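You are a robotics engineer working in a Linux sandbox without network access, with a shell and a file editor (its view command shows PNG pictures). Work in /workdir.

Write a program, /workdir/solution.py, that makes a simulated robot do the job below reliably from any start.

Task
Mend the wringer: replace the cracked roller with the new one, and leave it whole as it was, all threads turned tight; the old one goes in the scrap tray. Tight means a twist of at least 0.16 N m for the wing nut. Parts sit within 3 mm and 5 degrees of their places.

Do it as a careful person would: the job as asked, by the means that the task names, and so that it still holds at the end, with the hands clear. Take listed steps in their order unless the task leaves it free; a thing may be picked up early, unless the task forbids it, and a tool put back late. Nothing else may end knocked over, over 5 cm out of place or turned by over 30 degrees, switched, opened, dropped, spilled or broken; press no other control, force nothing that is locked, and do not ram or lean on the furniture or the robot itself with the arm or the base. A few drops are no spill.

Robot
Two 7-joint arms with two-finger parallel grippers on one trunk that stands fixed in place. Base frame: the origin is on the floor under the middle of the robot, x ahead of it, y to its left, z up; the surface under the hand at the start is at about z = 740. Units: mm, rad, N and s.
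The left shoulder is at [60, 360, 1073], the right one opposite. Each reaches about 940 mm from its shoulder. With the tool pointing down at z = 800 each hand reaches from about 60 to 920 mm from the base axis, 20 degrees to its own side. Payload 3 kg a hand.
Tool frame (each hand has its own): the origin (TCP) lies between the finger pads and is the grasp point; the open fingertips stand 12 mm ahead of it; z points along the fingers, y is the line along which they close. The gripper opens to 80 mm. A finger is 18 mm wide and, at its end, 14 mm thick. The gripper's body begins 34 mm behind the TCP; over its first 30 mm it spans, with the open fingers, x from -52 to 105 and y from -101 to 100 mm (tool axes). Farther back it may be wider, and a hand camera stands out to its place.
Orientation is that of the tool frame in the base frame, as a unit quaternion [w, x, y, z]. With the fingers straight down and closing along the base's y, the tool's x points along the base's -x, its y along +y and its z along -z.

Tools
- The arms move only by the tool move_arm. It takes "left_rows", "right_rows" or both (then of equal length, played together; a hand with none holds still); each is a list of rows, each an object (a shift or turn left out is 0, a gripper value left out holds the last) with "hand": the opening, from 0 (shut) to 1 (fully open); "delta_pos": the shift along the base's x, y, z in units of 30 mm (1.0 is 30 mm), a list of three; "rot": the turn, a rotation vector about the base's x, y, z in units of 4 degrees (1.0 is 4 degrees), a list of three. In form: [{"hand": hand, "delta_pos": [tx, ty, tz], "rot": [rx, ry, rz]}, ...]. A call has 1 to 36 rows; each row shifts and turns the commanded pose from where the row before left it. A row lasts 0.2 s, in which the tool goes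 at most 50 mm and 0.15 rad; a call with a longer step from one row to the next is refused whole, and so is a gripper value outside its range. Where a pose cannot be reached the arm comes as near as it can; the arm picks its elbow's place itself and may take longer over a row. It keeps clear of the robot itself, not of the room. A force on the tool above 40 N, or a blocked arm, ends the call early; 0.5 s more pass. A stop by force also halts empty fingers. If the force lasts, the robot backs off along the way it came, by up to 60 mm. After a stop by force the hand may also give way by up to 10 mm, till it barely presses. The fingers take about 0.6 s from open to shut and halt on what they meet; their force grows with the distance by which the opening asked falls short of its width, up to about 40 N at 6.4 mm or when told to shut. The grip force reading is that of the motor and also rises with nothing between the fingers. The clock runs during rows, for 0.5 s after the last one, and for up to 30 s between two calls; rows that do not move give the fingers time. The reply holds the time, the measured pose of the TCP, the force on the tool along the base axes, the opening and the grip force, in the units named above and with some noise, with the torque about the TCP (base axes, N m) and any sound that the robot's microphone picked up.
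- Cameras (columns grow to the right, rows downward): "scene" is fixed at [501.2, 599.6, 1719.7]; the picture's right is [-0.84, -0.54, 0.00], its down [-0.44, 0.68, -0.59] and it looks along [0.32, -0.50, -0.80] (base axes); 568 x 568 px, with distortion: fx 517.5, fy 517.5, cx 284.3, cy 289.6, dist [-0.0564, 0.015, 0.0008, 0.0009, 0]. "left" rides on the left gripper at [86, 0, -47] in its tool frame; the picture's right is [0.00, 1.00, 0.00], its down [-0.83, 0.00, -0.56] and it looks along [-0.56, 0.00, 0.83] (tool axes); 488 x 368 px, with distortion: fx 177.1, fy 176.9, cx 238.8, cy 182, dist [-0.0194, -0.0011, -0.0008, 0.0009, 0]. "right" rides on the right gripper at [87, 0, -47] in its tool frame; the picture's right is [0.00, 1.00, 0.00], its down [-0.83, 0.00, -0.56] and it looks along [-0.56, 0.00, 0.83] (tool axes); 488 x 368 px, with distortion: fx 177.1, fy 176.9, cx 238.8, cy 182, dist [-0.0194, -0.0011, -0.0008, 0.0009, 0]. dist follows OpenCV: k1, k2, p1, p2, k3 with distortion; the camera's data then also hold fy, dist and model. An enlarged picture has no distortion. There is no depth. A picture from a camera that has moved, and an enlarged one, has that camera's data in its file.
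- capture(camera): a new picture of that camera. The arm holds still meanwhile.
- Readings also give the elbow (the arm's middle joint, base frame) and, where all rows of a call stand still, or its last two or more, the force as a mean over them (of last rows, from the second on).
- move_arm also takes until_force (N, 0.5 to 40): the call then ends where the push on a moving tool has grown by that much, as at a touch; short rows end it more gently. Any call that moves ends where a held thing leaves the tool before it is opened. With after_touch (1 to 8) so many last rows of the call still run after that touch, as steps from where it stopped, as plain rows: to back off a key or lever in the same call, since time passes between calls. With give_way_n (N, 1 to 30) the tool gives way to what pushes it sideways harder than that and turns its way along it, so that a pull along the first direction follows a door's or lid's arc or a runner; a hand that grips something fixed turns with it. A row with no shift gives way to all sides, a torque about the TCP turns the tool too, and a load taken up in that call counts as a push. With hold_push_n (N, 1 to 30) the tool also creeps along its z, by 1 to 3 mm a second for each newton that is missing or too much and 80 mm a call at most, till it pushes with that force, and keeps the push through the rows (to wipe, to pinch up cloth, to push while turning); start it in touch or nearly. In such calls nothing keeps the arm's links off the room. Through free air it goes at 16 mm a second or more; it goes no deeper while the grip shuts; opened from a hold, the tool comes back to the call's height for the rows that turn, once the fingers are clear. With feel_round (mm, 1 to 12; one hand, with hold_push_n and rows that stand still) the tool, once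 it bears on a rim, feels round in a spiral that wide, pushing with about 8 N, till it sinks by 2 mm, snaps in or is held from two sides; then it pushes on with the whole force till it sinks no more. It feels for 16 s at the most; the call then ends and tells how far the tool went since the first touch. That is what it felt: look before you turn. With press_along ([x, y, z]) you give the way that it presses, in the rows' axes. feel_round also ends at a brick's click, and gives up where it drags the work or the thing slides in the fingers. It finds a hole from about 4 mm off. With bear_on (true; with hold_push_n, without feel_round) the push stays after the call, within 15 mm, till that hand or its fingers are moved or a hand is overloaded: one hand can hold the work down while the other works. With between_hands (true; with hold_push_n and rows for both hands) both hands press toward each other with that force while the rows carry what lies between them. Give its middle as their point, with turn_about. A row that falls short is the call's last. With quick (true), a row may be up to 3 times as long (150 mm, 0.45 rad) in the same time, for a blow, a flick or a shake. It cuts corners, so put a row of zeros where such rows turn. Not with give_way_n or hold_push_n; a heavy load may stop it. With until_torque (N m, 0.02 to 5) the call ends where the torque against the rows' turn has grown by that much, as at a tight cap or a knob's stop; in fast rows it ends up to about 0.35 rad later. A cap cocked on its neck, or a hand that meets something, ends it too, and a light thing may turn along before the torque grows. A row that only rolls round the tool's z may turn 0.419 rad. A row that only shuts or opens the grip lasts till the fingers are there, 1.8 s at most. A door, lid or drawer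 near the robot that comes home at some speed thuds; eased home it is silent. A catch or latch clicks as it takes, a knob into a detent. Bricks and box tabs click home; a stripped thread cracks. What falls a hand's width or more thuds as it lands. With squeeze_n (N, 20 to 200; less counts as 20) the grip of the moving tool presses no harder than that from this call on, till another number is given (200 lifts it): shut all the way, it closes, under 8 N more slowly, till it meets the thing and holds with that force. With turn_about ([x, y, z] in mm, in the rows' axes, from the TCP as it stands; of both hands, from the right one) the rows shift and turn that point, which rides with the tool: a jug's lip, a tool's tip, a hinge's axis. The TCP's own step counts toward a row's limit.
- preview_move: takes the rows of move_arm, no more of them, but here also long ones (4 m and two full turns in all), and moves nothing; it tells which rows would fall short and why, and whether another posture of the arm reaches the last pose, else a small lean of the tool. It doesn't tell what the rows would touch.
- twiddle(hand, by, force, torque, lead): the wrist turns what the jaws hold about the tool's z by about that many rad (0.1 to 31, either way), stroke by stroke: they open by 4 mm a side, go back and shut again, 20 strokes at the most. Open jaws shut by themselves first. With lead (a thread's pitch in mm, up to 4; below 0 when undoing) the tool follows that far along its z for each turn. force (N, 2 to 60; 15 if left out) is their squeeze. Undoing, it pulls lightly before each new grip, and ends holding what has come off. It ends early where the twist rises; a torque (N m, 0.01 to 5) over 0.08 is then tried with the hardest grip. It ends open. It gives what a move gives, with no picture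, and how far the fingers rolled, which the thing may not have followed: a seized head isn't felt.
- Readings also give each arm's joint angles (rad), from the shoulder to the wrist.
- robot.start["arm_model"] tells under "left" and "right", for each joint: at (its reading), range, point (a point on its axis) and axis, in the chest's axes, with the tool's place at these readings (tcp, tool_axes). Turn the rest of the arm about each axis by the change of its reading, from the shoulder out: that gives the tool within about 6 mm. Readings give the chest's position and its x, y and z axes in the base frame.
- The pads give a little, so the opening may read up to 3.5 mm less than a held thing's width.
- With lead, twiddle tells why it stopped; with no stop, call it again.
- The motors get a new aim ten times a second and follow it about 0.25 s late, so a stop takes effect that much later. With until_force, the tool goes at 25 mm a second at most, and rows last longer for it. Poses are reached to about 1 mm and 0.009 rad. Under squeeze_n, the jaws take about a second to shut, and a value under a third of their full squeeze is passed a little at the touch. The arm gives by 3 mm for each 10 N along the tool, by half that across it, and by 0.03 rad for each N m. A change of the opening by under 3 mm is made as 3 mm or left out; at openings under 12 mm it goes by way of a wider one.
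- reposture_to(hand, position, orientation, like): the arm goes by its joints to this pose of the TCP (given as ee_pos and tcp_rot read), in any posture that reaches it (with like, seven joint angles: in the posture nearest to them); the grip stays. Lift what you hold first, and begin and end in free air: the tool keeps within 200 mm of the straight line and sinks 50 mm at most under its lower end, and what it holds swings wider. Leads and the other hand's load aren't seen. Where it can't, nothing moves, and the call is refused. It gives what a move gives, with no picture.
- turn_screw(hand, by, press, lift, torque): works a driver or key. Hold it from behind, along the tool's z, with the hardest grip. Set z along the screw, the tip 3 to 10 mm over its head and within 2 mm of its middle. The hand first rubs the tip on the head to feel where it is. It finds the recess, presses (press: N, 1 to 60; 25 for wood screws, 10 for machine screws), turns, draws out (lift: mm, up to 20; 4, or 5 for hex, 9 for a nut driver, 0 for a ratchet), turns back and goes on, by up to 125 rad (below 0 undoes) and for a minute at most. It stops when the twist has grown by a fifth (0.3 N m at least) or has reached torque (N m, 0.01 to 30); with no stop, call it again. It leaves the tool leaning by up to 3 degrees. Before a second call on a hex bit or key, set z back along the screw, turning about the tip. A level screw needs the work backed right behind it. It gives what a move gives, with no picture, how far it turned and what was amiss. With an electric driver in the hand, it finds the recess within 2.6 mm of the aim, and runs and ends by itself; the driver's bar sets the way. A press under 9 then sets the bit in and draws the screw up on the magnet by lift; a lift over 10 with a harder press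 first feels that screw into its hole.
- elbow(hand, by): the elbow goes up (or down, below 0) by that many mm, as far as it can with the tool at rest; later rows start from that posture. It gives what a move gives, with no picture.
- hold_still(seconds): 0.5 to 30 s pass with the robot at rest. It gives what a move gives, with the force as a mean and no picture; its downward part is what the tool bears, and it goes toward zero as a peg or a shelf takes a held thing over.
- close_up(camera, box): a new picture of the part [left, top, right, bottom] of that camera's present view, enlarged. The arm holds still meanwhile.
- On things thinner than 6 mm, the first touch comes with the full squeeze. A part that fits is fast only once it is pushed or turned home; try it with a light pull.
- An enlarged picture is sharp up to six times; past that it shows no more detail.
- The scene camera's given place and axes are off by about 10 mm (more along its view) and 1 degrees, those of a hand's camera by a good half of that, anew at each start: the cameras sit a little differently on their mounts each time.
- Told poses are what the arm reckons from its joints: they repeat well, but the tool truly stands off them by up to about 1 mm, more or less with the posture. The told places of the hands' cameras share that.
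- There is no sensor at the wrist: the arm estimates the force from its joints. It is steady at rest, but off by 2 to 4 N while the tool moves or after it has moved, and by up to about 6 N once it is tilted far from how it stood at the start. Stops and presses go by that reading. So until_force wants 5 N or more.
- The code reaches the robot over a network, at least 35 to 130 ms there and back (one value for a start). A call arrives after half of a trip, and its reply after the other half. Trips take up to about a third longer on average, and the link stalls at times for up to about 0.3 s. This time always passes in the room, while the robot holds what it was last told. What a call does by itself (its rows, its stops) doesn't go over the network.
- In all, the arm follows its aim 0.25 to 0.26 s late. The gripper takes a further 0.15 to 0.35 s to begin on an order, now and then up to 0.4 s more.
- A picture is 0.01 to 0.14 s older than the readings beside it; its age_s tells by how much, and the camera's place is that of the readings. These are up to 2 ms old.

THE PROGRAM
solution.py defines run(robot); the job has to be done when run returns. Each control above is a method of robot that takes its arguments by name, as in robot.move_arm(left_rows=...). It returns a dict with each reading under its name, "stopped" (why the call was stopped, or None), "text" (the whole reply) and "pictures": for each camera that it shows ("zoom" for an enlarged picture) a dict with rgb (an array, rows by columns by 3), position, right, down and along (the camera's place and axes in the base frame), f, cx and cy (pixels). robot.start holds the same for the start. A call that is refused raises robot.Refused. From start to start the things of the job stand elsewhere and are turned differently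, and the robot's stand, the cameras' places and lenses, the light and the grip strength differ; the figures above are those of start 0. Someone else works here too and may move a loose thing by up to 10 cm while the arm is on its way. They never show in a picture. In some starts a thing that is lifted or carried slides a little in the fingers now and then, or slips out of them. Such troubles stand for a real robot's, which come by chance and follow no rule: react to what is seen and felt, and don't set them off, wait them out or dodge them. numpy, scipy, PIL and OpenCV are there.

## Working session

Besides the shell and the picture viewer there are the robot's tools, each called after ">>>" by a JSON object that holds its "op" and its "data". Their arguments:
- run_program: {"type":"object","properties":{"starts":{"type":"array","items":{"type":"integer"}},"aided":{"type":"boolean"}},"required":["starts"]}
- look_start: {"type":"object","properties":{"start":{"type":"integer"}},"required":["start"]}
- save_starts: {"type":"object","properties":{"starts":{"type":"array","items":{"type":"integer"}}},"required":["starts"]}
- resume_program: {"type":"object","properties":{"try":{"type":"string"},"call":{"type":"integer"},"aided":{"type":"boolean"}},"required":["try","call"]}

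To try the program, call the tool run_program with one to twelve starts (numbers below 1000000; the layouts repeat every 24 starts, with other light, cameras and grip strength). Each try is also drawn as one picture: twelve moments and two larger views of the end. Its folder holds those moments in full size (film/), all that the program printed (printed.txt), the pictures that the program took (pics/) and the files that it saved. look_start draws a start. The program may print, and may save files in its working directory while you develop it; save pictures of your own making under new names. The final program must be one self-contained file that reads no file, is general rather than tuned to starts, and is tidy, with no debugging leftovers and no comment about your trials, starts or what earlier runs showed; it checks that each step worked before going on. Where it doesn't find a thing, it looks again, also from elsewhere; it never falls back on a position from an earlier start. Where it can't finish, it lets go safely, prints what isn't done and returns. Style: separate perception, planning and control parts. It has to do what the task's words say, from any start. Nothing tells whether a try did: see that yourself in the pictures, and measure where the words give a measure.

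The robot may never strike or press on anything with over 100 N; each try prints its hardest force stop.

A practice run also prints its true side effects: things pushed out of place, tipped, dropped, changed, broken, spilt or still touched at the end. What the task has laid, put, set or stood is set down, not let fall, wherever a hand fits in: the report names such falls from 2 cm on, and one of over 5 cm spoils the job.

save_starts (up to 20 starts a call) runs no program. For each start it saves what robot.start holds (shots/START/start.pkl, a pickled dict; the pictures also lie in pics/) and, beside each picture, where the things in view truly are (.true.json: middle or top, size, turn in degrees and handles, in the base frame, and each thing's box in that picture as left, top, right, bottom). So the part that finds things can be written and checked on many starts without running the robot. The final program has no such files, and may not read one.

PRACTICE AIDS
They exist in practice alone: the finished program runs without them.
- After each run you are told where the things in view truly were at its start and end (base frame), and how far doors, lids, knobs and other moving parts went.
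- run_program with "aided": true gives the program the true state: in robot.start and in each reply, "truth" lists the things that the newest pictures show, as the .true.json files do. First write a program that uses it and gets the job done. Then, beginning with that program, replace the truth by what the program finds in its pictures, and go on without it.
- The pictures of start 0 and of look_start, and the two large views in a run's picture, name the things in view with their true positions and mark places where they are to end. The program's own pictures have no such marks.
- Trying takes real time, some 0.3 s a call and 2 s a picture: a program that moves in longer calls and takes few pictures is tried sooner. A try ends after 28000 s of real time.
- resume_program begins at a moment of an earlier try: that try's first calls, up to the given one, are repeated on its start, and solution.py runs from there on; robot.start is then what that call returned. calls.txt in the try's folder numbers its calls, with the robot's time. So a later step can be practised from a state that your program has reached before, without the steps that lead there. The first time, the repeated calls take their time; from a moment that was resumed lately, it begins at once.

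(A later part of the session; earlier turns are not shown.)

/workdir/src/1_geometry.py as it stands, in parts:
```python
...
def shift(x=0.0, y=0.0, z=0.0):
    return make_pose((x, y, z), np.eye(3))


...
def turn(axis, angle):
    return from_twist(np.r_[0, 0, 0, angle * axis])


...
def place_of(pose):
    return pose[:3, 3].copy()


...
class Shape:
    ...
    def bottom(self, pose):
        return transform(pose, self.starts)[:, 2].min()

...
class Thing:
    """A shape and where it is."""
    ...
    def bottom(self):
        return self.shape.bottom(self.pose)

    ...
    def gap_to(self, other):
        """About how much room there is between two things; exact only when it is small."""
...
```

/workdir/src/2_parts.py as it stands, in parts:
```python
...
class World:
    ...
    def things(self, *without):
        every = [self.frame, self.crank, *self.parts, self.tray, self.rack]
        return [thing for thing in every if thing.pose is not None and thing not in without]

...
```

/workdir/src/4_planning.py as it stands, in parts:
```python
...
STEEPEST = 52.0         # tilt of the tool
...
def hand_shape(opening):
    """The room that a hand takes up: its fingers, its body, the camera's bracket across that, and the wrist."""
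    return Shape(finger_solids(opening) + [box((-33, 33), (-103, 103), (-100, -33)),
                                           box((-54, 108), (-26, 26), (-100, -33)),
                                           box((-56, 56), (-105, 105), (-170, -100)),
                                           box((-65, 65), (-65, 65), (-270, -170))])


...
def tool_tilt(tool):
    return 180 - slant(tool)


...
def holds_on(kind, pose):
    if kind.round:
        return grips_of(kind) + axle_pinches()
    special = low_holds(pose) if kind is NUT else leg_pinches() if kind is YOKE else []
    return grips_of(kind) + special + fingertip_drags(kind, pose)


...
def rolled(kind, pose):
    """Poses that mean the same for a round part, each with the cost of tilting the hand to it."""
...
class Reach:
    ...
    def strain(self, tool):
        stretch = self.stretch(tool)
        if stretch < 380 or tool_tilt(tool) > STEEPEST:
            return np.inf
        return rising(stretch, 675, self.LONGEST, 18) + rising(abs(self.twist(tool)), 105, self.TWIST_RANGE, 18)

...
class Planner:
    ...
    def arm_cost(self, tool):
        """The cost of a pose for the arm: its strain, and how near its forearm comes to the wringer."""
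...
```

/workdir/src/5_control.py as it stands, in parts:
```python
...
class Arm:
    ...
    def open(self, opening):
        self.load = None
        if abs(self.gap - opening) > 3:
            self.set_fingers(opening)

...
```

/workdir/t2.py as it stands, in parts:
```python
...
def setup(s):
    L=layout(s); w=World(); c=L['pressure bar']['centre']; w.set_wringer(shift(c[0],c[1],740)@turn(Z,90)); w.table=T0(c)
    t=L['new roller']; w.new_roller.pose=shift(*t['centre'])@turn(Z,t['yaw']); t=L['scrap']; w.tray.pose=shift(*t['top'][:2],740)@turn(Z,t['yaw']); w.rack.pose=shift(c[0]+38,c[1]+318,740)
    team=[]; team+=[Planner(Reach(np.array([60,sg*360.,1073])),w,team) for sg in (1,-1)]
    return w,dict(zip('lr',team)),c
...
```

```bash
cd /workdir; cat t7.py; cat t7a.py; cat dev.py; cat t8.py | head -40; grep -nE "fit[0-9]+ (confirm|sightings|verify|search|<genexpr>).*q=0.[7-9]" runs/034_start29/log.txt | tail -12
```

```text
# Monte Carlo: can a dropped / shoved part be taken again?  t7.py seed n [kinds]
exec(open('/workdir/t2.py').read())
def allp(w): return [*w.built_in,w.new_roller,w.tray,w.rack]
EV={**pickle.load(open('/workdir/v/eventsA.pkl','rb')),**pickle.load(open('/workdir/v/eventsB.pkl','rb'))}
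def sample(seed):
    rng=np.random.default_rng(seed)
    while True:
        s=int(rng.integers(24)); ev=EV[s][rng.integers(len(EV[s]))]; mode='drop' if rng.random()<.65 else 'shove'
        w,P,c=setup(s)
        for t,p in zip(allp(w),ev['before']): t.pose=p
        part=allp(w)[ev['i']]; k=part.kind
        if mode=='shove' and not w.is_aside(part) and part is not w.new_roller: continue
        p0=part.pose if mode=='shove' else ev['path'][rng.integers(len(ev['path']))]
        h=part.shape.bottom(p0)-740
        for tr in range(60):
            if mode=='shove':
                a=rng.uniform(0,6.283); d=rng.uniform(30,100); xy=p0[:2,3]+d*np.array([np.cos(a),np.sin(a)]); hd=heading(p0); roll=0
            else:
                sg=5+(0.25 if k is NUT else 0.12)*h+2*tr; xy=p0[:2,3]+rng.normal(size=2)*sg
                if k.round: xy=xy+turn(Z,heading(p0))[:2,1]*rng.normal()*25
                hd=rng.uniform(0,360) if k is NUT else heading(p0)+rng.normal()*(6+tr/2)
                roll=rng.choice([0,90,122],p=[.4,.3,.3]) if k is NUT else rng.choice([0,90,-90],p=[.4,.3,.3]) if k is YOKE else 0
            part.pose=shift(*xy,740)@turn(Z,hd)@part.shape.resting(roll)
            if part.gap_to(w.rack)<0: part.pose=raised(part.pose,8 if w.rack.distance(np.r_[xy,744])<0 else 4)
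            if w.table.margin(place_of(part.pose))>(5 if mode=='drop' else 40) and all(part.gap_to(t)>(1 if mode=='drop' else 10) for t in w.things(part,w.rack)): break
        else: continue
        if part is w.old_roller and w.in_tray(part): continue
        if not ev['deliver'] and w.is_aside(part):
            pass
        return s,mode,w,P,c,part,ev['deliver'],roll
_park=Planner.parking
def plan(P,part):
    Planner.parking=lambda s,*a:(0,None)
    pl={h:P[h].grasp(part,False) for h in P}; Planner.parking=_park
    h=min(pl,key=lambda h:pl[h][0]); return h,*pl[h]
def attempt(w,P,part):
    tag=''
    for _ in range(5):
        h,cost,hold,pose=plan(P,part)
        if hold is None:
            for o in w.neighbours(part):
                h,cost,hold,pose=plan(P,o)
                if hold is not None: o.pose=shift(0,3000,0)@o.pose; tag+='N'; break
            else: return 'FAIL'+tag,cost
        elif hold.lifts: return 'ok'+tag,cost
        else:
            way=P[h].slide(part,pose@hold.pose,hold.opening,P[h].clear_slides(part))[1]; part.pose=shift(*way)@part.pose; tag+={0:'D',16:'A'}.get(hold.width,'S')
    return 'FAILloop',cost
if sys.argv[0].endswith('t7.py'):
  T=time.time(); seeds=[int(x) for x in sys.argv[2:]] if sys.argv[1]=='L' else range(int(sys.argv[1]),int(sys.argv[2]))
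  for seed in seeds:
    s,mode,w,P,c,part,deliver,roll=sample(seed); t0=time.time()
    if not deliver and w.is_aside(part):   # taken again later, when the wringer is rebuilt so far
        ev=[e for e in EV[s] if e['deliver'] and allp(w)[e['i']] is part][0]; keep=part.pose
        for t,p in zip(allp(w),ev['before']): t.pose=p
        part.pose=keep
        if any(part.gap_to(t)<0 for t in w.things(part,w.rack)): continue
    u,v=part.pose[:2,3]-c[:2]
    near=sorted((round(part.gap_to(t)),getattr(t,'name','frame')[-9:]) for t in w.things(part))[:2]
    p0=part.pose; res,cost=attempt(w,P,part); part.pose=p0
    print(res,seed,mode,part.name[-10:].replace(' ','_'),f"L{s} x{part.pose[0,3]:.0f} u{u:.0f} v{v:.0f} h{heading(part.pose):.0f} r{roll} cost{cost:.0f}",near,'%.0fs'%(time.time()-t0),flush=True)
    if time.time()-T>540: break
# cache parked poses and carrying paths per layout
exec(open('/workdir/t2.py').read())
def allp(w): return [*w.built_in,w.new_roller,w.tray,w.rack]
out={}
for s in map(int,sys.argv[2:]):
    w,P,c=setup(s); w.kept_free=P['l'].regrasp_places(); events=[]
    def carry(part,deliver):
        for _ in range(4):
            pl={h:P[h].grasp(part,deliver) for h in P}; h=min(pl,key=lambda h:pl[h][0]+0.05*abs(part.pose[1,3]-P[h].reach.shoulder[1])); cost,hold,pose=pl[h]
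            g=inverse(hold.pose); before=[t.pose for t in allp(w)]
            if not hold.lifts:
                way=P[h].slide(part,pose@hold.pose,hold.opening,P[h].clear_slides(part))[1]; part.pose=shift(*way)@part.pose; continue
            goal=P[h].arrival(part,g)[1] if deliver and hold.delivers else None
            p=goal if goal is not None else P[h].parking(part,g,hold.opening)[1]
            a=raised(pose@hold.pose,25 if w.is_aside(part) else part.kind.entry+18)
            b=raised(p,30 if goal is None else 40 if part is w.old_roller else part.kind.entry+18)@hold.pose
            movers=[(hand_shape(int(part.kind.width)),np.eye(4)),(part.shape,g)]; trip=(a,b,movers,w.things(part))
            st=P[h].carrying_route(*trip,part) or P[h].route(*trip)
            path=[t@g for t in P[h].reach.path([a,*st],25,9)]
            events.append(dict(i=allp(w).index(part),deliver=deliver,before=before,path=path))
            if goal is not None: part.pose=goal; return
            part.pose=shift(*p[:2,3],740)@turn(Z,heading(p))@part.shape.resting(0)
            if not deliver: return
    for part in w.built_in[:4]: carry(part,False)
    for part in (w.old_roller,w.new_roller,w.yoke,w.bar,*w.nuts): carry(part,True)
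    out[s]=events; pickle.dump(out,open(f'/workdir/v/events{sys.argv[1]}.pkl','wb')); print(s,len(events),flush=True)
import pickle, sys, glob, time, json
from PIL import Image
for _f in sorted(glob.glob('/workdir/src/[0-9]*.py')): exec(compile(open(_f).read(),_f,'exec'))
np.set_printoptions(precision=2,suppress=True,linewidth=200)
def tool_of(l,h):
    w,x,y,z=l[h+'_tcp_rot']; return make_pose(l[h+'_ee_pos'],Rotation.from_quat([x,y,z,w]).as_matrix())
def _fing(gap):
    g=gap/2
    return Shape([box((-52,38),(-101,101),(-64,-34))]+[prism([(g+1,12),(g+1,-34),(g+34,-34),(g+30,-14),(g+18,12)],(-10,10),turn(Z,90*s)@turn(X,90)) for s in (1,-1)])
def loadview(f,mount,h):
    d=pickle.load(open(f,'rb')); l=d[2]
    v=View(d[0],mount,[Thing(_fing(l[h+'_finger_gap']),tool_of(l,h))]); v.name=f; v.l=l; v.truth=d[1].get('truth'); return v
def overlay(v,things,scenery=(),sc=1,rot=True):
    im=np.clip(np.exp(v.colours)-30,0,255).astype(np.uint8); im=cv2.resize(im,None,fx=sc,fy=sc,interpolation=cv2.INTER_CUBIC)
    for e in visible_edges([v],things,scenery):
        s=e.spreads(.3); o,c=e.match(s)
        for p,oo,cc,ss in zip(e.pixels,o,c,s):
            q=np.round(((p+.5)*sc-.5)*16).astype(int)
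            cv2.circle(im,tuple(map(int,q)),12,(0,255,255) if cc>0 and abs(oo)<ss else (255,0,255),-1,cv2.LINE_AA,4)
    return np.ascontiguousarray(im[::-1,::-1]) if rot else im
def montage(ims,cols,out):
    h=max(i.shape[0] for i in ims); w=max(i.shape[1] for i in ims); M=np.zeros((h*((len(ims)+cols-1)//cols),w*cols,3),np.uint8)
    for k,i in enumerate(ims): M[h*(k//cols):h*(k//cols)+i.shape[0],w*(k%cols):w*(k%cols)+i.shape[1]]=i
    Image.fromarray(M).save(out)
def layout(s):
    th={}
    for c in ['scene','left','right']:
        for t in json.load(open(f'/workdir/shots/{s%24}/pics/000_{c}.true.json'))['things']: th[t['name']]=t
    return th
def loadfit(run,n):
    vs,name,guesses,leeway,scen,p,q=pickle.load(open(f'/workdir/runs/{run}/fit{n}.pkl','rb')); views=[]
    for d in vs:
        v=object.__new__(View); v.__dict__.update(d); v.colours=v.colours.astype(np.float32); v.hands=[Thing(Shape(a),b) for a,b in v.hands]; v.mount=Mount(v.mount); views.append(v)
    return views,guesses,leeway,[Thing(Shape(a),b) for a,b in scen],p,q
def F(p): return f"[{p[0,3]:.1f} {p[1,3]:.1f} {p[2,3]:.1f}|{heading(p):.1f} p{np.degrees(np.arcsin(p[2,0])):.1f} t{angle_between(p[:3,2],Z):.1f}]"
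exec(open('/workdir/dev.py').read())
ims=[]
for im,f,c,cam,tool,gap in pickle.load(open(sys.argv[1],'rb')):
    im=cv2.resize(im,None,fx=1.0,fy=1.0).copy()
    for solid in hand_shape(round(gap)).prisms[2:]:
        l=transform(inverse(cam)@tool,solid); px=c+f*l[...,:2]/l[...,2:]
        for ring in px: cv2.polylines(im,[np.int32(ring*16)],True,(255,0,255),1,cv2.LINE_AA,4)
        for a,b in list(zip(*px))[::max(1,len(px[0])//4)]: cv2.line(im,tuple(map(int,a*16)),tuple(map(int,b*16)),(255,0,255),1,cv2.LINE_AA,4)
    ims.append(im[::-1,::-1])
montage(ims,4,'v/hand.png')
475:  fit157 sightings roller q=0.99 [650.3 42.7 760.8|89.8 p-0.2 r0.0] from [650.2 42.9 761.5|86.6 p0.0 r0.0] n1 0.1s
484:  fit165 <genexpr> roller q=0.97 [650.5 42.8 760.4|89.8 p-0.2 r6.6] from [650.3 42.7 760.8|89.8 p-0.2 r0.0] n1 0.1s
489:  fit166 sightings roller q=0.98 [650.1 42.4 761.3|89.8 p-0.2 r-0.0] from [650.5 42.8 761.5|86.6 p0.0 r0.0] n1 0.1s
498:  fit174 <genexpr> roller q=0.93 [650.3 42.8 761.0|89.6 p-0.5 r-1.2] from [650.1 42.4 761.3|89.8 p-0.2 r-0.0] n1 0.1s
503:  fit175 sightings roller q=0.98 [650.3 42.5 761.1|89.8 p-0.2 r-0.0] from [650.3 42.8 761.5|86.6 p0.0 r0.0] n1 0.1s
512:  fit183 <genexpr> roller q=0.91 [650.3 42.7 761.2|89.7 p-0.3 r-1.1] from [650.3 42.5 761.1|89.8 p-0.2 r-0.0] n1 0.1s
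517:  fit184 sightings roller q=0.98 [650.3 42.6 761.0|89.8 p-0.1 r0.0] from [650.3 42.7 761.5|86.6 p0.0 r0.0] n1 0.1s
526:  fit192 <genexpr> roller q=0.93 [650.4 42.7 760.9|89.8 p0.0 r1.3] from [650.3 42.6 761.0|89.8 p-0.1 r0.0] n1 0.1s
531:  fit193 sightings roller q=0.98 [650.3 42.5 761.0|89.7 p-0.3 r-0.1] from [650.4 42.7 761.5|86.6 p0.0 r0.0] n1 0.1s
540:  fit201 <genexpr> roller q=0.97 [650.2 42.6 761.0|89.8 p-0.2 r-0.5] from [650.3 42.5 761.0|89.7 p-0.3 r-0.1] n1 0.1s
545:  fit202 sightings roller q=0.97 [650.3 42.6 761.2|89.8 p-0.2 r0.1] from [650.2 42.6 761.5|86.6 p0.0 r0.0] n1 0.1s
554:  fit210 <genexpr> roller q=0.93 [650.3 42.8 761.2|89.6 p-0.5 r-0.0] from [650.3 42.6 761.2|89.8 p-0.2 r0.1] n1 0.1s
```

```bash
cd /workdir; cat t2.py | head -50; cat > t9.py <<'EOF'
exec(open('/workdir/t2.py').read())
w,P,c=setup(29%24)
for p in w.built_in: p.pose=shift(0,3000,0)@p.pose
part=w.new_roller; part.pose=shift(650.3,42.6,762)@turn(Z,89.8)
print(c)
import collections
for h in P:
    pl=P[h]; obs=w.things(part); cnt=collections.Counter(); best=[]
    for cost,pose in rolled(part.kind,part.pose):
        for hold in holds_on(part.kind,part.pose):
            tool=pose@hold.pose
            if tool_tilt(tool)>=STEEPEST: continue
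            sh=hand_shape(hold.opening)
            if sh.bottom(tool)<739.5: cnt['table']+=1; continue
            if pl.reach.strain(tool)==np.inf: cnt['strain']+=1; continue
            if pl.arm_cost(tool)==np.inf: cnt['forearm']+=1; continue
            g=min(Thing(sh,tool).gap_to(t) for t in obs)
            best.append((g,cost,hold.width,place_of(hold.pose),tool_tilt(tool)))
    print(h,cnt); 
    for b in sorted(best,key=lambda b:-b[0])[:5]: print(b)
EOF
python3 t9.py
```

```text
# offline planning check on all layouts
exec(open('/workdir/dev.py').read())
class T0(TableTop):
    def __init__(s,c):
        s.grid=level_grid(c,900,740,6); g=s.grid-[c[0],c[1],0]
        s.to_edge=6*cv2.distanceTransform(np.uint8((g[...,0]>-210)&(g[...,0]<300)&(abs(g[...,1])<670)),cv2.DIST_L2,5); s.sides=(c[1]-670,c[1]+670)
def setup(s):
    L=layout(s); w=World(); c=L['pressure bar']['centre']; w.set_wringer(shift(c[0],c[1],740)@turn(Z,90)); w.table=T0(c)
    t=L['new roller']; w.new_roller.pose=shift(*t['centre'])@turn(Z,t['yaw']); t=L['scrap']; w.tray.pose=shift(*t['top'][:2],740)@turn(Z,t['yaw']); w.rack.pose=shift(c[0]+38,c[1]+318,740)
    team=[]; team+=[Planner(Reach(np.array([60,sg*360.,1073])),w,team) for sg in (1,-1)]
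    return w,dict(zip('lr',team)),c
def move(w,P,c,part,deliver):
    out=''
    for _ in range(4):
        pl={h:P[h].grasp(part,deliver) for h in P}; h=min(pl,key=lambda h:pl[h][0]+0.05*abs(part.pose[1,3]-P[h].reach.shoulder[1])); cost,hold,pose=pl[h]
        if hold is None: return out+'NONE '
        g=inverse(hold.pose); out+=f"{h}{cost:.0f}"+(f"[o{g[0,3]:.0f} t{tool_tilt(pose@hold.pose):.0f}]" if hold.cost>0 or tool_tilt(pose@hold.pose)>1 else '')
        if not hold.lifts:
            way=P[h].slide(part,pose@hold.pose,hold.opening,P[h].clear_slides(part))[1]; part.pose=shift(*way)@part.pose; out+=f"~{way[:2].round()}"; continue
        goal=P[h].arrival(part,g)[1] if deliver and hold.delivers else None
        if goal is not None: part.pose=goal; return out+' '
        p=P[h].parking(part,g,hold.opening)[1]
        if p is None: return out+'NOPARK '
        out+=f"({p[0,3]-c[0]:.0f},{p[1,3]-c[1]:.0f},{heading(p):.0f}"+(f" res{slant(p):.0f} t{tool_tilt(p@hold.pose):.0f})" if slant(p)>1 and not part.kind.round else ')')
        rest=0 if part.kind.round or slant(p)<(40 if part.kind is NUT else 19) else 90
        part.pose=shift(*p[:2,3],740)@turn(Z,heading(p))@part.shape.resting(rest)
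        if not deliver: return out+' '
    return out+'LOOP '
if sys.argv[0].endswith('t2.py'):
  for s in map(int,sys.argv[1:]) if sys.argv[1:] else range(24):
    t0=time.time(); w,P,c=setup(s); w.kept_free=P['l'].regrasp_places(); out=f'{s} K{np.round(w.kept_free[0][:2,3]-c[:2])} '
    for part in w.built_in[:4]: out+=move(w,P,c,part,False)
    out+='| '
    for part in (w.old_roller,w.new_roller,w.yoke,w.bar,*w.nuts): out+=move(w,P,c,part,True)
    print(out,'%.0fs'%(time.time()-t0),flush=True)
[720.0, 50.0, 906.0]
l Counter({'table': 8380, 'strain': 1439, 'forearm': 18})
(np.float64(-5.269223774167397), 18, 44, array([24.,  0.,  7.]), np.float64(18.94219973402062))
(np.float64(-5.2951399341678), 18, 44, array([24.,  0.,  7.]), np.float64(21.522487814070075))
(np.float64(-5.310909889862199), 18, 44, array([36.,  0.,  7.]), np.float64(18.94219973402062))
(np.float64(-5.335224075814267), 18, 44, array([36.,  0.,  7.]), np.float64(21.522487814070075))
(np.float64(-5.352596005556997), 18, 44, array([48.,  0.,  7.]), np.float64(18.94219973402062))
r Counter({'table': 8380, 'strain': 2638})
(np.float64(-4.974466800995771), 18, 44, array([-72.,   0.,   7.]), np.float64(21.522487814070075))
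(np.float64(-4.977420964303839), 18, 44, array([-60.,   0.,   7.]), np.float64(18.94219973402062))
(np.float64(-5.014550942642401), 18, 44, array([-60.,   0.,   7.]), np.float64(21.522487814070075))
(np.float64(-5.019107079998637), 18, 44, array([-48.,   0.,   7.]), np.float64(18.94219973402062))
(np.float64(-5.05463508428889), 18, 44, array([-48.,   0.,   7.]), np.float64(21.522487814070075))
```

```bash
cd /workdir; for s in 24 29 30 83; do echo == $s; grep -E "CAL|<genexpr>|^Setback|DRILL" runs/034_start$s/log.txt | cut -c1-75 | uniq | head -44; done
```

```text
== 24
CAL q=0.88 [770.8 -0.7 740.4|90.0 p-0.0 r-0.1] [1.21, 4.53, 0.67, -0.31, -0
CAL q=0.87 [770.6 -0.6 741.2|90.0 p-0.0 r-0.1] [1.86, 0.54, -0.82, -0.06, -
DRILL drop pressure bar [680.8 -1.1 908.3|90.0 p-0.1 r-0.2]
Setback (take off the pressure bar): the pressure bar slipped out of the fi
  fit45 <genexpr> bar q=0.65 [754.3 1.2 932.8|89.9 p0.1 r-7.4] from [758.9 
  fit55 <genexpr> bar q=0.91 [680.5 -0.2 749.0|90.6 p-0.2 r-0.6] from [680.
Setback (take off the bearing yoke): the bearing yoke slipped out of the fi
  fit80 <genexpr> yoke q=0.92 [666.9 10.1 753.5|88.8 p0.0 r89.0] from [666.
DRILL drop cracked roller [666.2 0.1 876.8|90.0 p0.0 r-12.2]
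Setback (put the cracked roller in the scrap tray): the cracked roller slip
  fit92 <genexpr> roller q=0.68 [762.4 -3.3 864.9|90.0 p-0.0 r-3.0] from [7
Setback (put the cracked roller in the scrap tray): the fingers missed the 
  fit103 <genexpr> roller q=0.61 [731.0 -9.1 766.6|91.4 p2.7 r-2.0] from [7
  fit122 <genexpr> yoke q=0.88 [700.9 13.3 754.0|90.5 p0.2 r87.6] from [701
  fit135 <genexpr> yoke q=0.87 [844.2 528.6 754.1|164.0 p0.2 r85.6] from [8
Setback (put the cracked roller in the scrap tray): the right wing nut slip
  fit151 <genexpr> nut q=0.94 [659.2 -422.0 752.8|-111.3 p0.2 r0.5] from [6
Setback (put the cracked roller in the scrap tray): no hand can take the cr
  fit160 <genexpr> roller q=0.47 [734.9 15.2 840.5|90.0 p-0.1 r-0.5] from [
  fit169 <genexpr> roller q=0.72 [746.1 9.8 766.1|90.0 p-0.2 r0.4] from [74
Setback (put the cracked roller in the scrap tray): no hand can take the cr
  fit179 <genexpr> roller q=0.50 [737.5 -17.7 840.0|90.0 p0.2 r-1.4] from [
  fit188 <genexpr> roller q=0.95 [771.0 2.7 800.7|89.5 p-0.9 r6.0] from [76
  fit189 <genexpr> roller q=0.46 [854.0 -285.7 765.4|-169.7 p-1.4 r-1.3] fr
  fit198 <genexpr> roller q=0.47 [745.0 -31.2 765.1|90.1 p1.0 r2.8] from [7
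  fit215 <genexpr> roller q=0.46 [804.1 -312.0 770.1|-170.8 p-0.1 r3.1] fro
  fit216 <genexpr> roller q=0.43 [736.7 20.0 845.1|89.8 p-0.2 r0.7] from [7
  fit225 <genexpr> roller q=0.93 [770.8 3.0 800.7|89.5 p-0.8 r1.6] from [76
  fit234 <genexpr> roller q=0.50 [737.2 -17.5 840.1|90.1 p0.2 r-0.2] from [
  fit243 <genexpr> roller q=0.52 [745.6 -31.0 766.6|91.2 p2.4 r-1.8] from [
  fit252 <genexpr> roller q=0.40 [757.9 -514.6 756.0|20.3 p5.8 r-0.5] from 
  fit260 <genexpr> roller q=0.98 [770.2 -2.2 802.6|90.1 p0.0 r3.0] from [76
== 29
CAL q=0.89 [719.0 50.4 739.0|89.9 p0.0 r0.1] [3.17, -6.27, -8.68, -0.14, 0.
CAL q=0.86 [719.5 50.5 739.9|89.9 p0.1 r0.0] [3.03, -4.27, 2.57, 0.11, 0.03
Setback (take off the left wing nut): the left wing nut slipped out of the 
  fit47 <genexpr> nut q=0.95 [599.8 168.3 746.2|0.4 p-0.2 r56.7] from [601.
Setback (take off the right wing nut): the right wing nut slipped out of th
  fit68 <genexpr> nut q=0.97 [573.4 -80.4 750.9|129.0 p-0.5 r-1.1] from [57
DRILL drop cracked roller [640.6 49.9 912.0|89.7 p-0.2 r-6.4]
Setback (put the cracked roller in the scrap tray): the cracked roller slip
  fit88 <genexpr> roller q=0.61 [709.1 57.5 866.8|89.8 p-0.3 r-2.8] from [7
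Setback (put the cracked roller in the scrap tray): the fingers missed the 
  fit99 <genexpr> roller q=0.91 [639.5 49.6 760.9|89.7 p-0.8 r4.3] from [63
DRILL drop new roller [651.6 51.4 914.8|89.8 p-0.1 r-0.0]
Setback (fit the new roller): the new roller slipped out of the fingers.
  fit118 <genexpr> roller q=0.93 [650.3 42.4 761.2|89.9 p0.2 r0.4] from [65
  fit134 <genexpr> nut q=0.98 [751.9 607.0 750.0|163.6 p0.6 r0.4] from [752
Setback (fit the new roller): no hand can take the new roller as it lies.
  fit147 <genexpr> roller q=0.95 [650.1 42.6 761.0|89.7 p-0.5 r-0.2] from [
Setback (fit the new roller): no hand can take the new roller as it lies.
  fit156 <genexpr> roller q=0.94 [650.2 42.9 761.3|89.6 p-0.6 r3.2] from [6
Setback (fit the new roller): no hand can take the new roller as it lies.
  fit165 <genexpr> roller q=0.97 [650.5 42.8 760.4|89.8 p-0.2 r6.6] from [6
Setback (fit the new roller): no hand can take the new roller as it lies.
  fit174 <genexpr> roller q=0.93 [650.3 42.8 761.0|89.6 p-0.5 r-1.2] from [
Setback (fit the new roller): no hand can take the new roller as it lies.
  fit183 <genexpr> roller q=0.91 [650.3 42.7 761.2|89.7 p-0.3 r-1.1] from [
Setback (fit the new roller): no hand can take the new roller as it lies.
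  fit192 <genexpr> roller q=0.93 [650.4 42.7 760.9|89.8 p0.0 r1.3] from [65
Setback (fit the new roller): no hand can take the new roller as it lies.
  fit201 <genexpr> roller q=0.97 [650.2 42.6 761.0|89.8 p-0.2 r-0.5] from [
Setback (fit the new roller): no hand can take the new roller as it lies.
  fit210 <genexpr> roller q=0.93 [650.3 42.8 761.2|89.6 p-0.5 r-0.0] from [
Setback (fit the new roller): no hand can take the new roller as it lies.
== 30
CAL q=0.86 [769.7 50.0 738.9|90.0 p0.0 r0.1] [-4.31, -1.26, -0.85, -0.18, 0
CAL q=0.81 [769.9 49.4 740.3|90.0 p0.0 r-0.0] [0.89, 5.14, -21.32, 0.02, -0
Setback (take off the left wing nut): stopped in row 10 (left hand): the fo
DRILL drop pressure bar [690.7 50.5 917.3|90.0 p0.1 r0.0]
Setback (take off the pressure bar): the pressure bar slipped out of the fi
  fit46 <genexpr> bar q=0.97 [688.8 50.4 747.1|88.8 p-0.3 r-0.3] from [688.
DRILL drop bearing yoke [700.4 50.0 921.0|90.0 p-0.1 r0.2]
Setback (take off the bearing yoke): the bearing yoke slipped out of the fi
  fit65 <genexpr> yoke q=0.94 [570.7 57.7 752.1|91.9 p-0.2 r88.3] from [570
DRILL drop cracked roller [680.8 49.6 904.8|89.9 p0.2 r-23.9]
Setback (put the cracked roller in the scrap tray): the cracked roller slip
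  fit77 <genexpr> roller q=0.51 [741.5 55.9 882.1|89.5 p-1.4 r3.9] from [73
  fit78 <genexpr> roller q=0.92 [714.3 45.8 775.8|87.2 p0.6 r-0.1] from [72
  fit93 <genexpr> nut q=0.95 [649.7 136.1 746.6|30.9 p-0.4 r56.9] from [651
Setback (put the cracked roller in the scrap tray): the left wing nut slipp
  fit109 <genexpr> nut q=0.92 [644.3 522.7 749.4|172.2 p0.3 r1.0] from [644
Setback (put the cracked roller in the scrap tray): the bearing yoke slippe
  fit147 <genexpr> yoke q=0.91 [798.5 594.9 751.2|175.5 p-0.1 r88.7] from [
Setback (put the cracked roller in the scrap tray): no hand can take the cr
  fit164 <genexpr> roller q=0.87 [702.5 39.2 761.7|90.1 p-0.1 r-3.8] from [
Setback (put the cracked roller in the scrap tray): no hand can take the cr
  fit182 <genexpr> roller q=0.90 [702.7 38.3 761.0|90.3 p0.2 r-1.5] from [7
Setback (put the cracked roller in the scrap tray): no hand can take the cr
  fit200 <genexpr> roller q=0.86 [702.5 39.2 761.5|90.2 p0.0 r-3.0] from [7
Setback (put the cracked roller in the scrap tray): no hand can take the cr
  fit218 <genexpr> roller q=0.91 [702.9 38.8 760.9|90.2 p-0.1 r-2.0] from [
Setback (put the cracked roller in the scrap tray): no hand can take the cr
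  fit260 <genexpr> roller q=0.52 [779.4 -264.4 769.5|-177.5 p-6.4 r0.7] fro
  fit269 <genexpr> roller q=0.84 [702.8 39.1 761.3|90.1 p-0.2 r-2.5] from [
Setback (put the cracked roller in the scrap tray): no hand can take the cr
  fit287 <genexpr> roller q=0.90 [702.9 38.9 760.8|90.1 p-0.2 r0.7] from [7
Setback (put the cracked roller in the scrap tray): no hand can take the cr
== 83
CAL q=0.87 [719.5 -0.4 739.3|89.8 p-0.1 r0.1] [2.9, -1.05, -9.81, 0.22, -0.
CAL q=0.88 [719.9 -0.4 740.9|90.0 p-0.1 r0.0] [0.53, -1.18, -9.72, 0.6, 0.1
DRILL drop pressure bar [652.4 0.5 925.1|89.9 p-0.1 r0.0]
Setback (take off the pressure bar): the pressure bar slipped out of the fi
  fit45 <genexpr> bar q=0.95 [651.7 -0.4 747.5|89.7 p-0.2 r-0.4] from [651.
DRILL drop bearing yoke [637.2 -0.2 887.2|90.0 p-0.1 r0.1]
Setback (take off the bearing yoke): the bearing yoke slipped out of the fi
  fit64 <genexpr> yoke q=0.96 [558.4 7.8 764.0|106.0 p0.0 r0.9] from [558.3
DRILL drop cracked roller [628.7 -1.0 908.7|90.2 p2.5 r-0.0]
Setback (put the cracked roller in the scrap tray): the cracked roller slip
  fit76 <genexpr> roller q=0.93 [530.0 17.3 762.5|86.3 p0.1 r-6.7] from [52
DRILL drop new roller [630.6 -0.1 906.9|89.8 p-0.1 r-0.0]
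Setback (fit the new roller): the new roller slipped out of the fingers.
  fit118 <genexpr> roller q=0.98 [706.3 -369.4 764.8|-2.4 p0.4 r-2.3] from 
Setback (fit the new roller): no hand can take the new roller as it lies.
  fit123 <genexpr> roller q=0.70 [725.6 -388.4 756.6|177.4 p-1.3 r-0.2] fro
Setback (fit the new roller): no hand can take the new roller as it lies.
  fit128 <genexpr> roller q=0.66 [726.4 -388.4 756.4|177.7 p-0.7 r-0.4] fro
Setback (fit the new roller): no hand can take the new roller as it lies.
  fit133 <genexpr> roller q=0.67 [726.4 -388.6 756.7|177.6 p-1.0 r1.0] from
Setback (fit the new roller): no hand can take the new roller as it lies.
  fit150 <genexpr> roller q=0.99 [706.7 -369.2 765.6|-2.0 p-0.8 r1.5] from 
Setback (fit the new roller): no hand can take the new roller as it lies.
  fit155 <genexpr> roller q=0.69 [724.4 -388.3 755.7|177.4 p-1.5 r-1.3] fro
Setback (fit the new roller): no hand can take the new roller as it lies.
  fit160 <genexpr> roller q=0.65 [726.4 -388.5 756.9|177.6 p-1.0 r0.1] from
Setback (fit the new roller): no hand can take the new roller as it lies.
  fit165 <genexpr> roller q=0.64 [726.8 -399.3 754.3|-1.9 p-0.1 r-0.3] from
Setback (fit the new roller): no hand can take the new roller as it lies.
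  fit182 <genexpr> roller q=0.95 [705.4 -369.9 767.4|-2.3 p-0.3 r-0.8] from
Setback (fit the new roller): the fingers met something beside the new roll
```

```bash
cd /workdir; for k in nut yoke bar roller tray; do echo -n "$k: "; cat runs/02[5-9]*/log.txt runs/03*/log.txt 2>/dev/null | grep -E "(<genexpr>|search|verify|persist|take_off|fit|park|approach) $k q=" | grep -v sightings | sed -E 's/.* q=([0-9.]+).*/\1/' | sort | tr '\n' ' '; echo; done; cat drops.py | head -30; sed -n 112,131p runs/034_start30/log.txt | cut -c1-220
```

```text
nut: 0.56 0.60 0.61 0.64 0.67 0.70 0.72 0.73 0.83 0.84 0.86 0.87 0.87 0.88 0.88 0.89 0.89 0.90 0.90 0.90 0.91 0.91 0.92 0.92 0.92 0.92 0.93 0.93 0.94 0.95 0.95 0.96 0.96 0.97 0.97 0.97 0.98 
yoke: 0.50 0.59 0.71 0.84 0.84 0.85 0.85 0.85 0.85 0.86 0.86 0.87 0.87 0.87 0.87 0.88 0.88 0.90 0.90 0.91 0.91 0.92 0.92 0.92 0.93 0.94 0.94 0.94 0.94 0.95 0.95 0.96 0.96 0.96 0.97 0.97 
bar: 0.65 0.90 0.90 0.91 0.92 0.95 0.95 0.95 0.97 0.97 0.97 0.98 0.98 0.98 0.98 0.98 0.98 0.99 0.99 
roller: 0.30 0.30 0.39 0.40 0.42 0.43 0.45 0.45 0.45 0.45 0.46 0.46 0.47 0.47 0.47 0.49 0.50 0.50 0.50 0.51 0.51 0.51 0.52 0.52 0.52 0.52 0.52 0.52 0.53 0.55 0.59 0.60 0.61 0.61 0.64 0.65 0.66 0.67 0.68 0.69 0.70 0.70 0.71 0.72 0.72 0.75 0.83 0.84 0.86 0.86 0.86 0.87 0.88 0.89 0.89 0.90 0.90 0.90 0.90 0.91 0.91 0.91 0.92 0.92 0.92 0.93 0.93 0.93 0.93 0.93 0.93 0.93 0.93 0.93 0.93 0.93 0.93 0.93 0.93 0.94 0.94 0.95 0.95 0.95 0.97 0.97 0.98 0.98 0.99 1.00 
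tray: 
import sys,re,glob,numpy as np
for d in sorted(sum([glob.glob(f'runs/{r}_*') for r in sys.argv[1:]],[])):
    try: L=open(d+'/log.txt').read().split('\n')
    except: continue
    for i,ln in enumerate(L):
        if 'slipped out' in ln:
            name=re.search(r'the ([a-z ]+) slipped',ln).group(1).split(': the ')[-1]
            dr=[x for x in L[max(i-4,0):i] if x.startswith('DRILL')]
            if dr: p=[float(x) for x in re.search(r'\[(\S+) (\S+) (\S+)\|',dr[0]).groups()]; k='drill'
            else:
                m=[x for x in L[max(i-5,0):i] if 'left the tool' in x and x.startswith('  .')] or [L[i-1]]
                try: p=[float(x) for x in re.search(r'\[([^\]]+)\]',m[0]).group(1).split()]; k='REAL '
                except: continue
            f=None
            for x in L[i:]:
                if x.startswith('STEP'): break
                m=re.search(r'verify \w+ q=(\S+) \[(\S+) (\S+) (\S+)\|(\S+) p(\S+) r(\S+)\]',x)
                if m and float(m.group(1))>0.7: f=[float(v) for v in m.groups()]; break
            print(d[5:],k,name[-12:],np.round(p).astype(int),'->',f and (np.round(f[1:]).astype(int).tolist(),'d',round(np.hypot(f[1]-p[0],f[2]-p[1]))))
  .111 t181 l n1 [769.4 183.9 931.5] y-148.8 F[-1.1 -0.1  1.7] Tz0.09 g16.1 j7=-2.12 
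  .112 t183 l n8 [770.8 184.3 932.4] y31.6 F[4.2 1.9 0.5] Tz0.00 g16.1 j7=0.82 
  .113 t184 l n2 [769.1 183.3 935.8] y31.1 F[ 0.1 -1.9  1.2] Tz0.08 g16.1 j7=0.81 
  .114 t185 l n3 [768.9 183.4 961.3] y31.0 F[ 0.4 -1.1 -0.2] Tz0.08 g16.1 j7=0.81 
  fit28 inspect_grip nut q=0.92 [769.0 183.5 960.0|8.9 p0.3 r1.0] from [767.9 182.7 960.8|32.9 p-0.2 r0.0] n3 0.4s
  .116 t193 l n22 [651.7 167.  782.9] y-7.9 F[ 0.8 -0.3  2.6] Tz0.11 g16.1 j7=0.32 
  fit29 inspect_grip nut q=0.95 [652.0 167.1 781.8|-29.8 p-0.9 r0.4] from [652.1 167.1 781.7|-30.0 p-0.9 r0.6] n3 0.5s
  .118 t194 l n2 [652.4 167.9 782.9] y-7.9 F[-1.4 -1.7  1.7] Tz0.06 g16.1 j7=0.32 
  .119 t197 l n11 [652.2 167.  752.7] y-7.9 F[-0.3 -1.1  1.9] Tz0.17 g16.1 j7=0.33 stopped in row 10 (left hand): the force on the tool passed its limit at 40 N (the readings are from after the stop); the commanded pose 
Setback (take off the left wing nut): stopped in row 10 (left hand): the force on the tool passed its limit at 40 N (the readings are from after the stop); the commanded pose is now the measured one.
  .120 t198 l n4 [652.2 167.2 782.2] y-7.9 F[-1.  -1.1 -0.3] Tz0.07 g16.1 j7=0.32 
  .121 t201 l n4 [652.1 167.1 782. ] y-7.8 F[-0.9  0.9  0.4] Tz0.04 g16.1 j7=0.33 
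  fit30 inspect_grip nut q=0.95 [652.2 167.1 781.1|-29.8 p0.2 r0.9] from [652.2 167.1 781.1|-29.7 p0.2 r0.9] n3 0.5s
  .123 t202 l n2 [652.1 167.2 781.9] y-7.8 F[-0.9  0.8  0.5] Tz0.03 g16.1 j7=0.33 
  .124 t205 l n11 [652.  168.  752.4] y-7.8 F[-2.4 -2.5  1.6] Tz0.12 g16.1 j7=0.33 stopped in row 10 (left hand): the force on the tool changed by as much as was asked; the commanded pose now lies on the row's line, as f
  .125 t206 l n1 [652.  167.9 752.5] y-7.8 F[-2.2 -2.3  0.6] Tz0.14 g28.1 j7=0.33 
  .126 t208 l n6 [651.5 168.  822.8] y-7.8 F[-1.3  0.   0.3] Tz0.05 g28.1 j7=0.30 
  fit31 confirm nut q=0.90 [650.8 168.0 749.9|-29.7 p-0.3 r0.1] from [652.1 168.1 750.6|-30.0 p0.0 r0.0] n1 0.1s
   done [650.8 168.0 749.9|-29.7 p-0.3 r0.1] truth [([651.0, 168.0, 751.0], 150.0, 0), ([770.0, -84.0, 926.0], -90.0, 0)]
STEP 2 take off the right wing nut call 127 t=207.8
```

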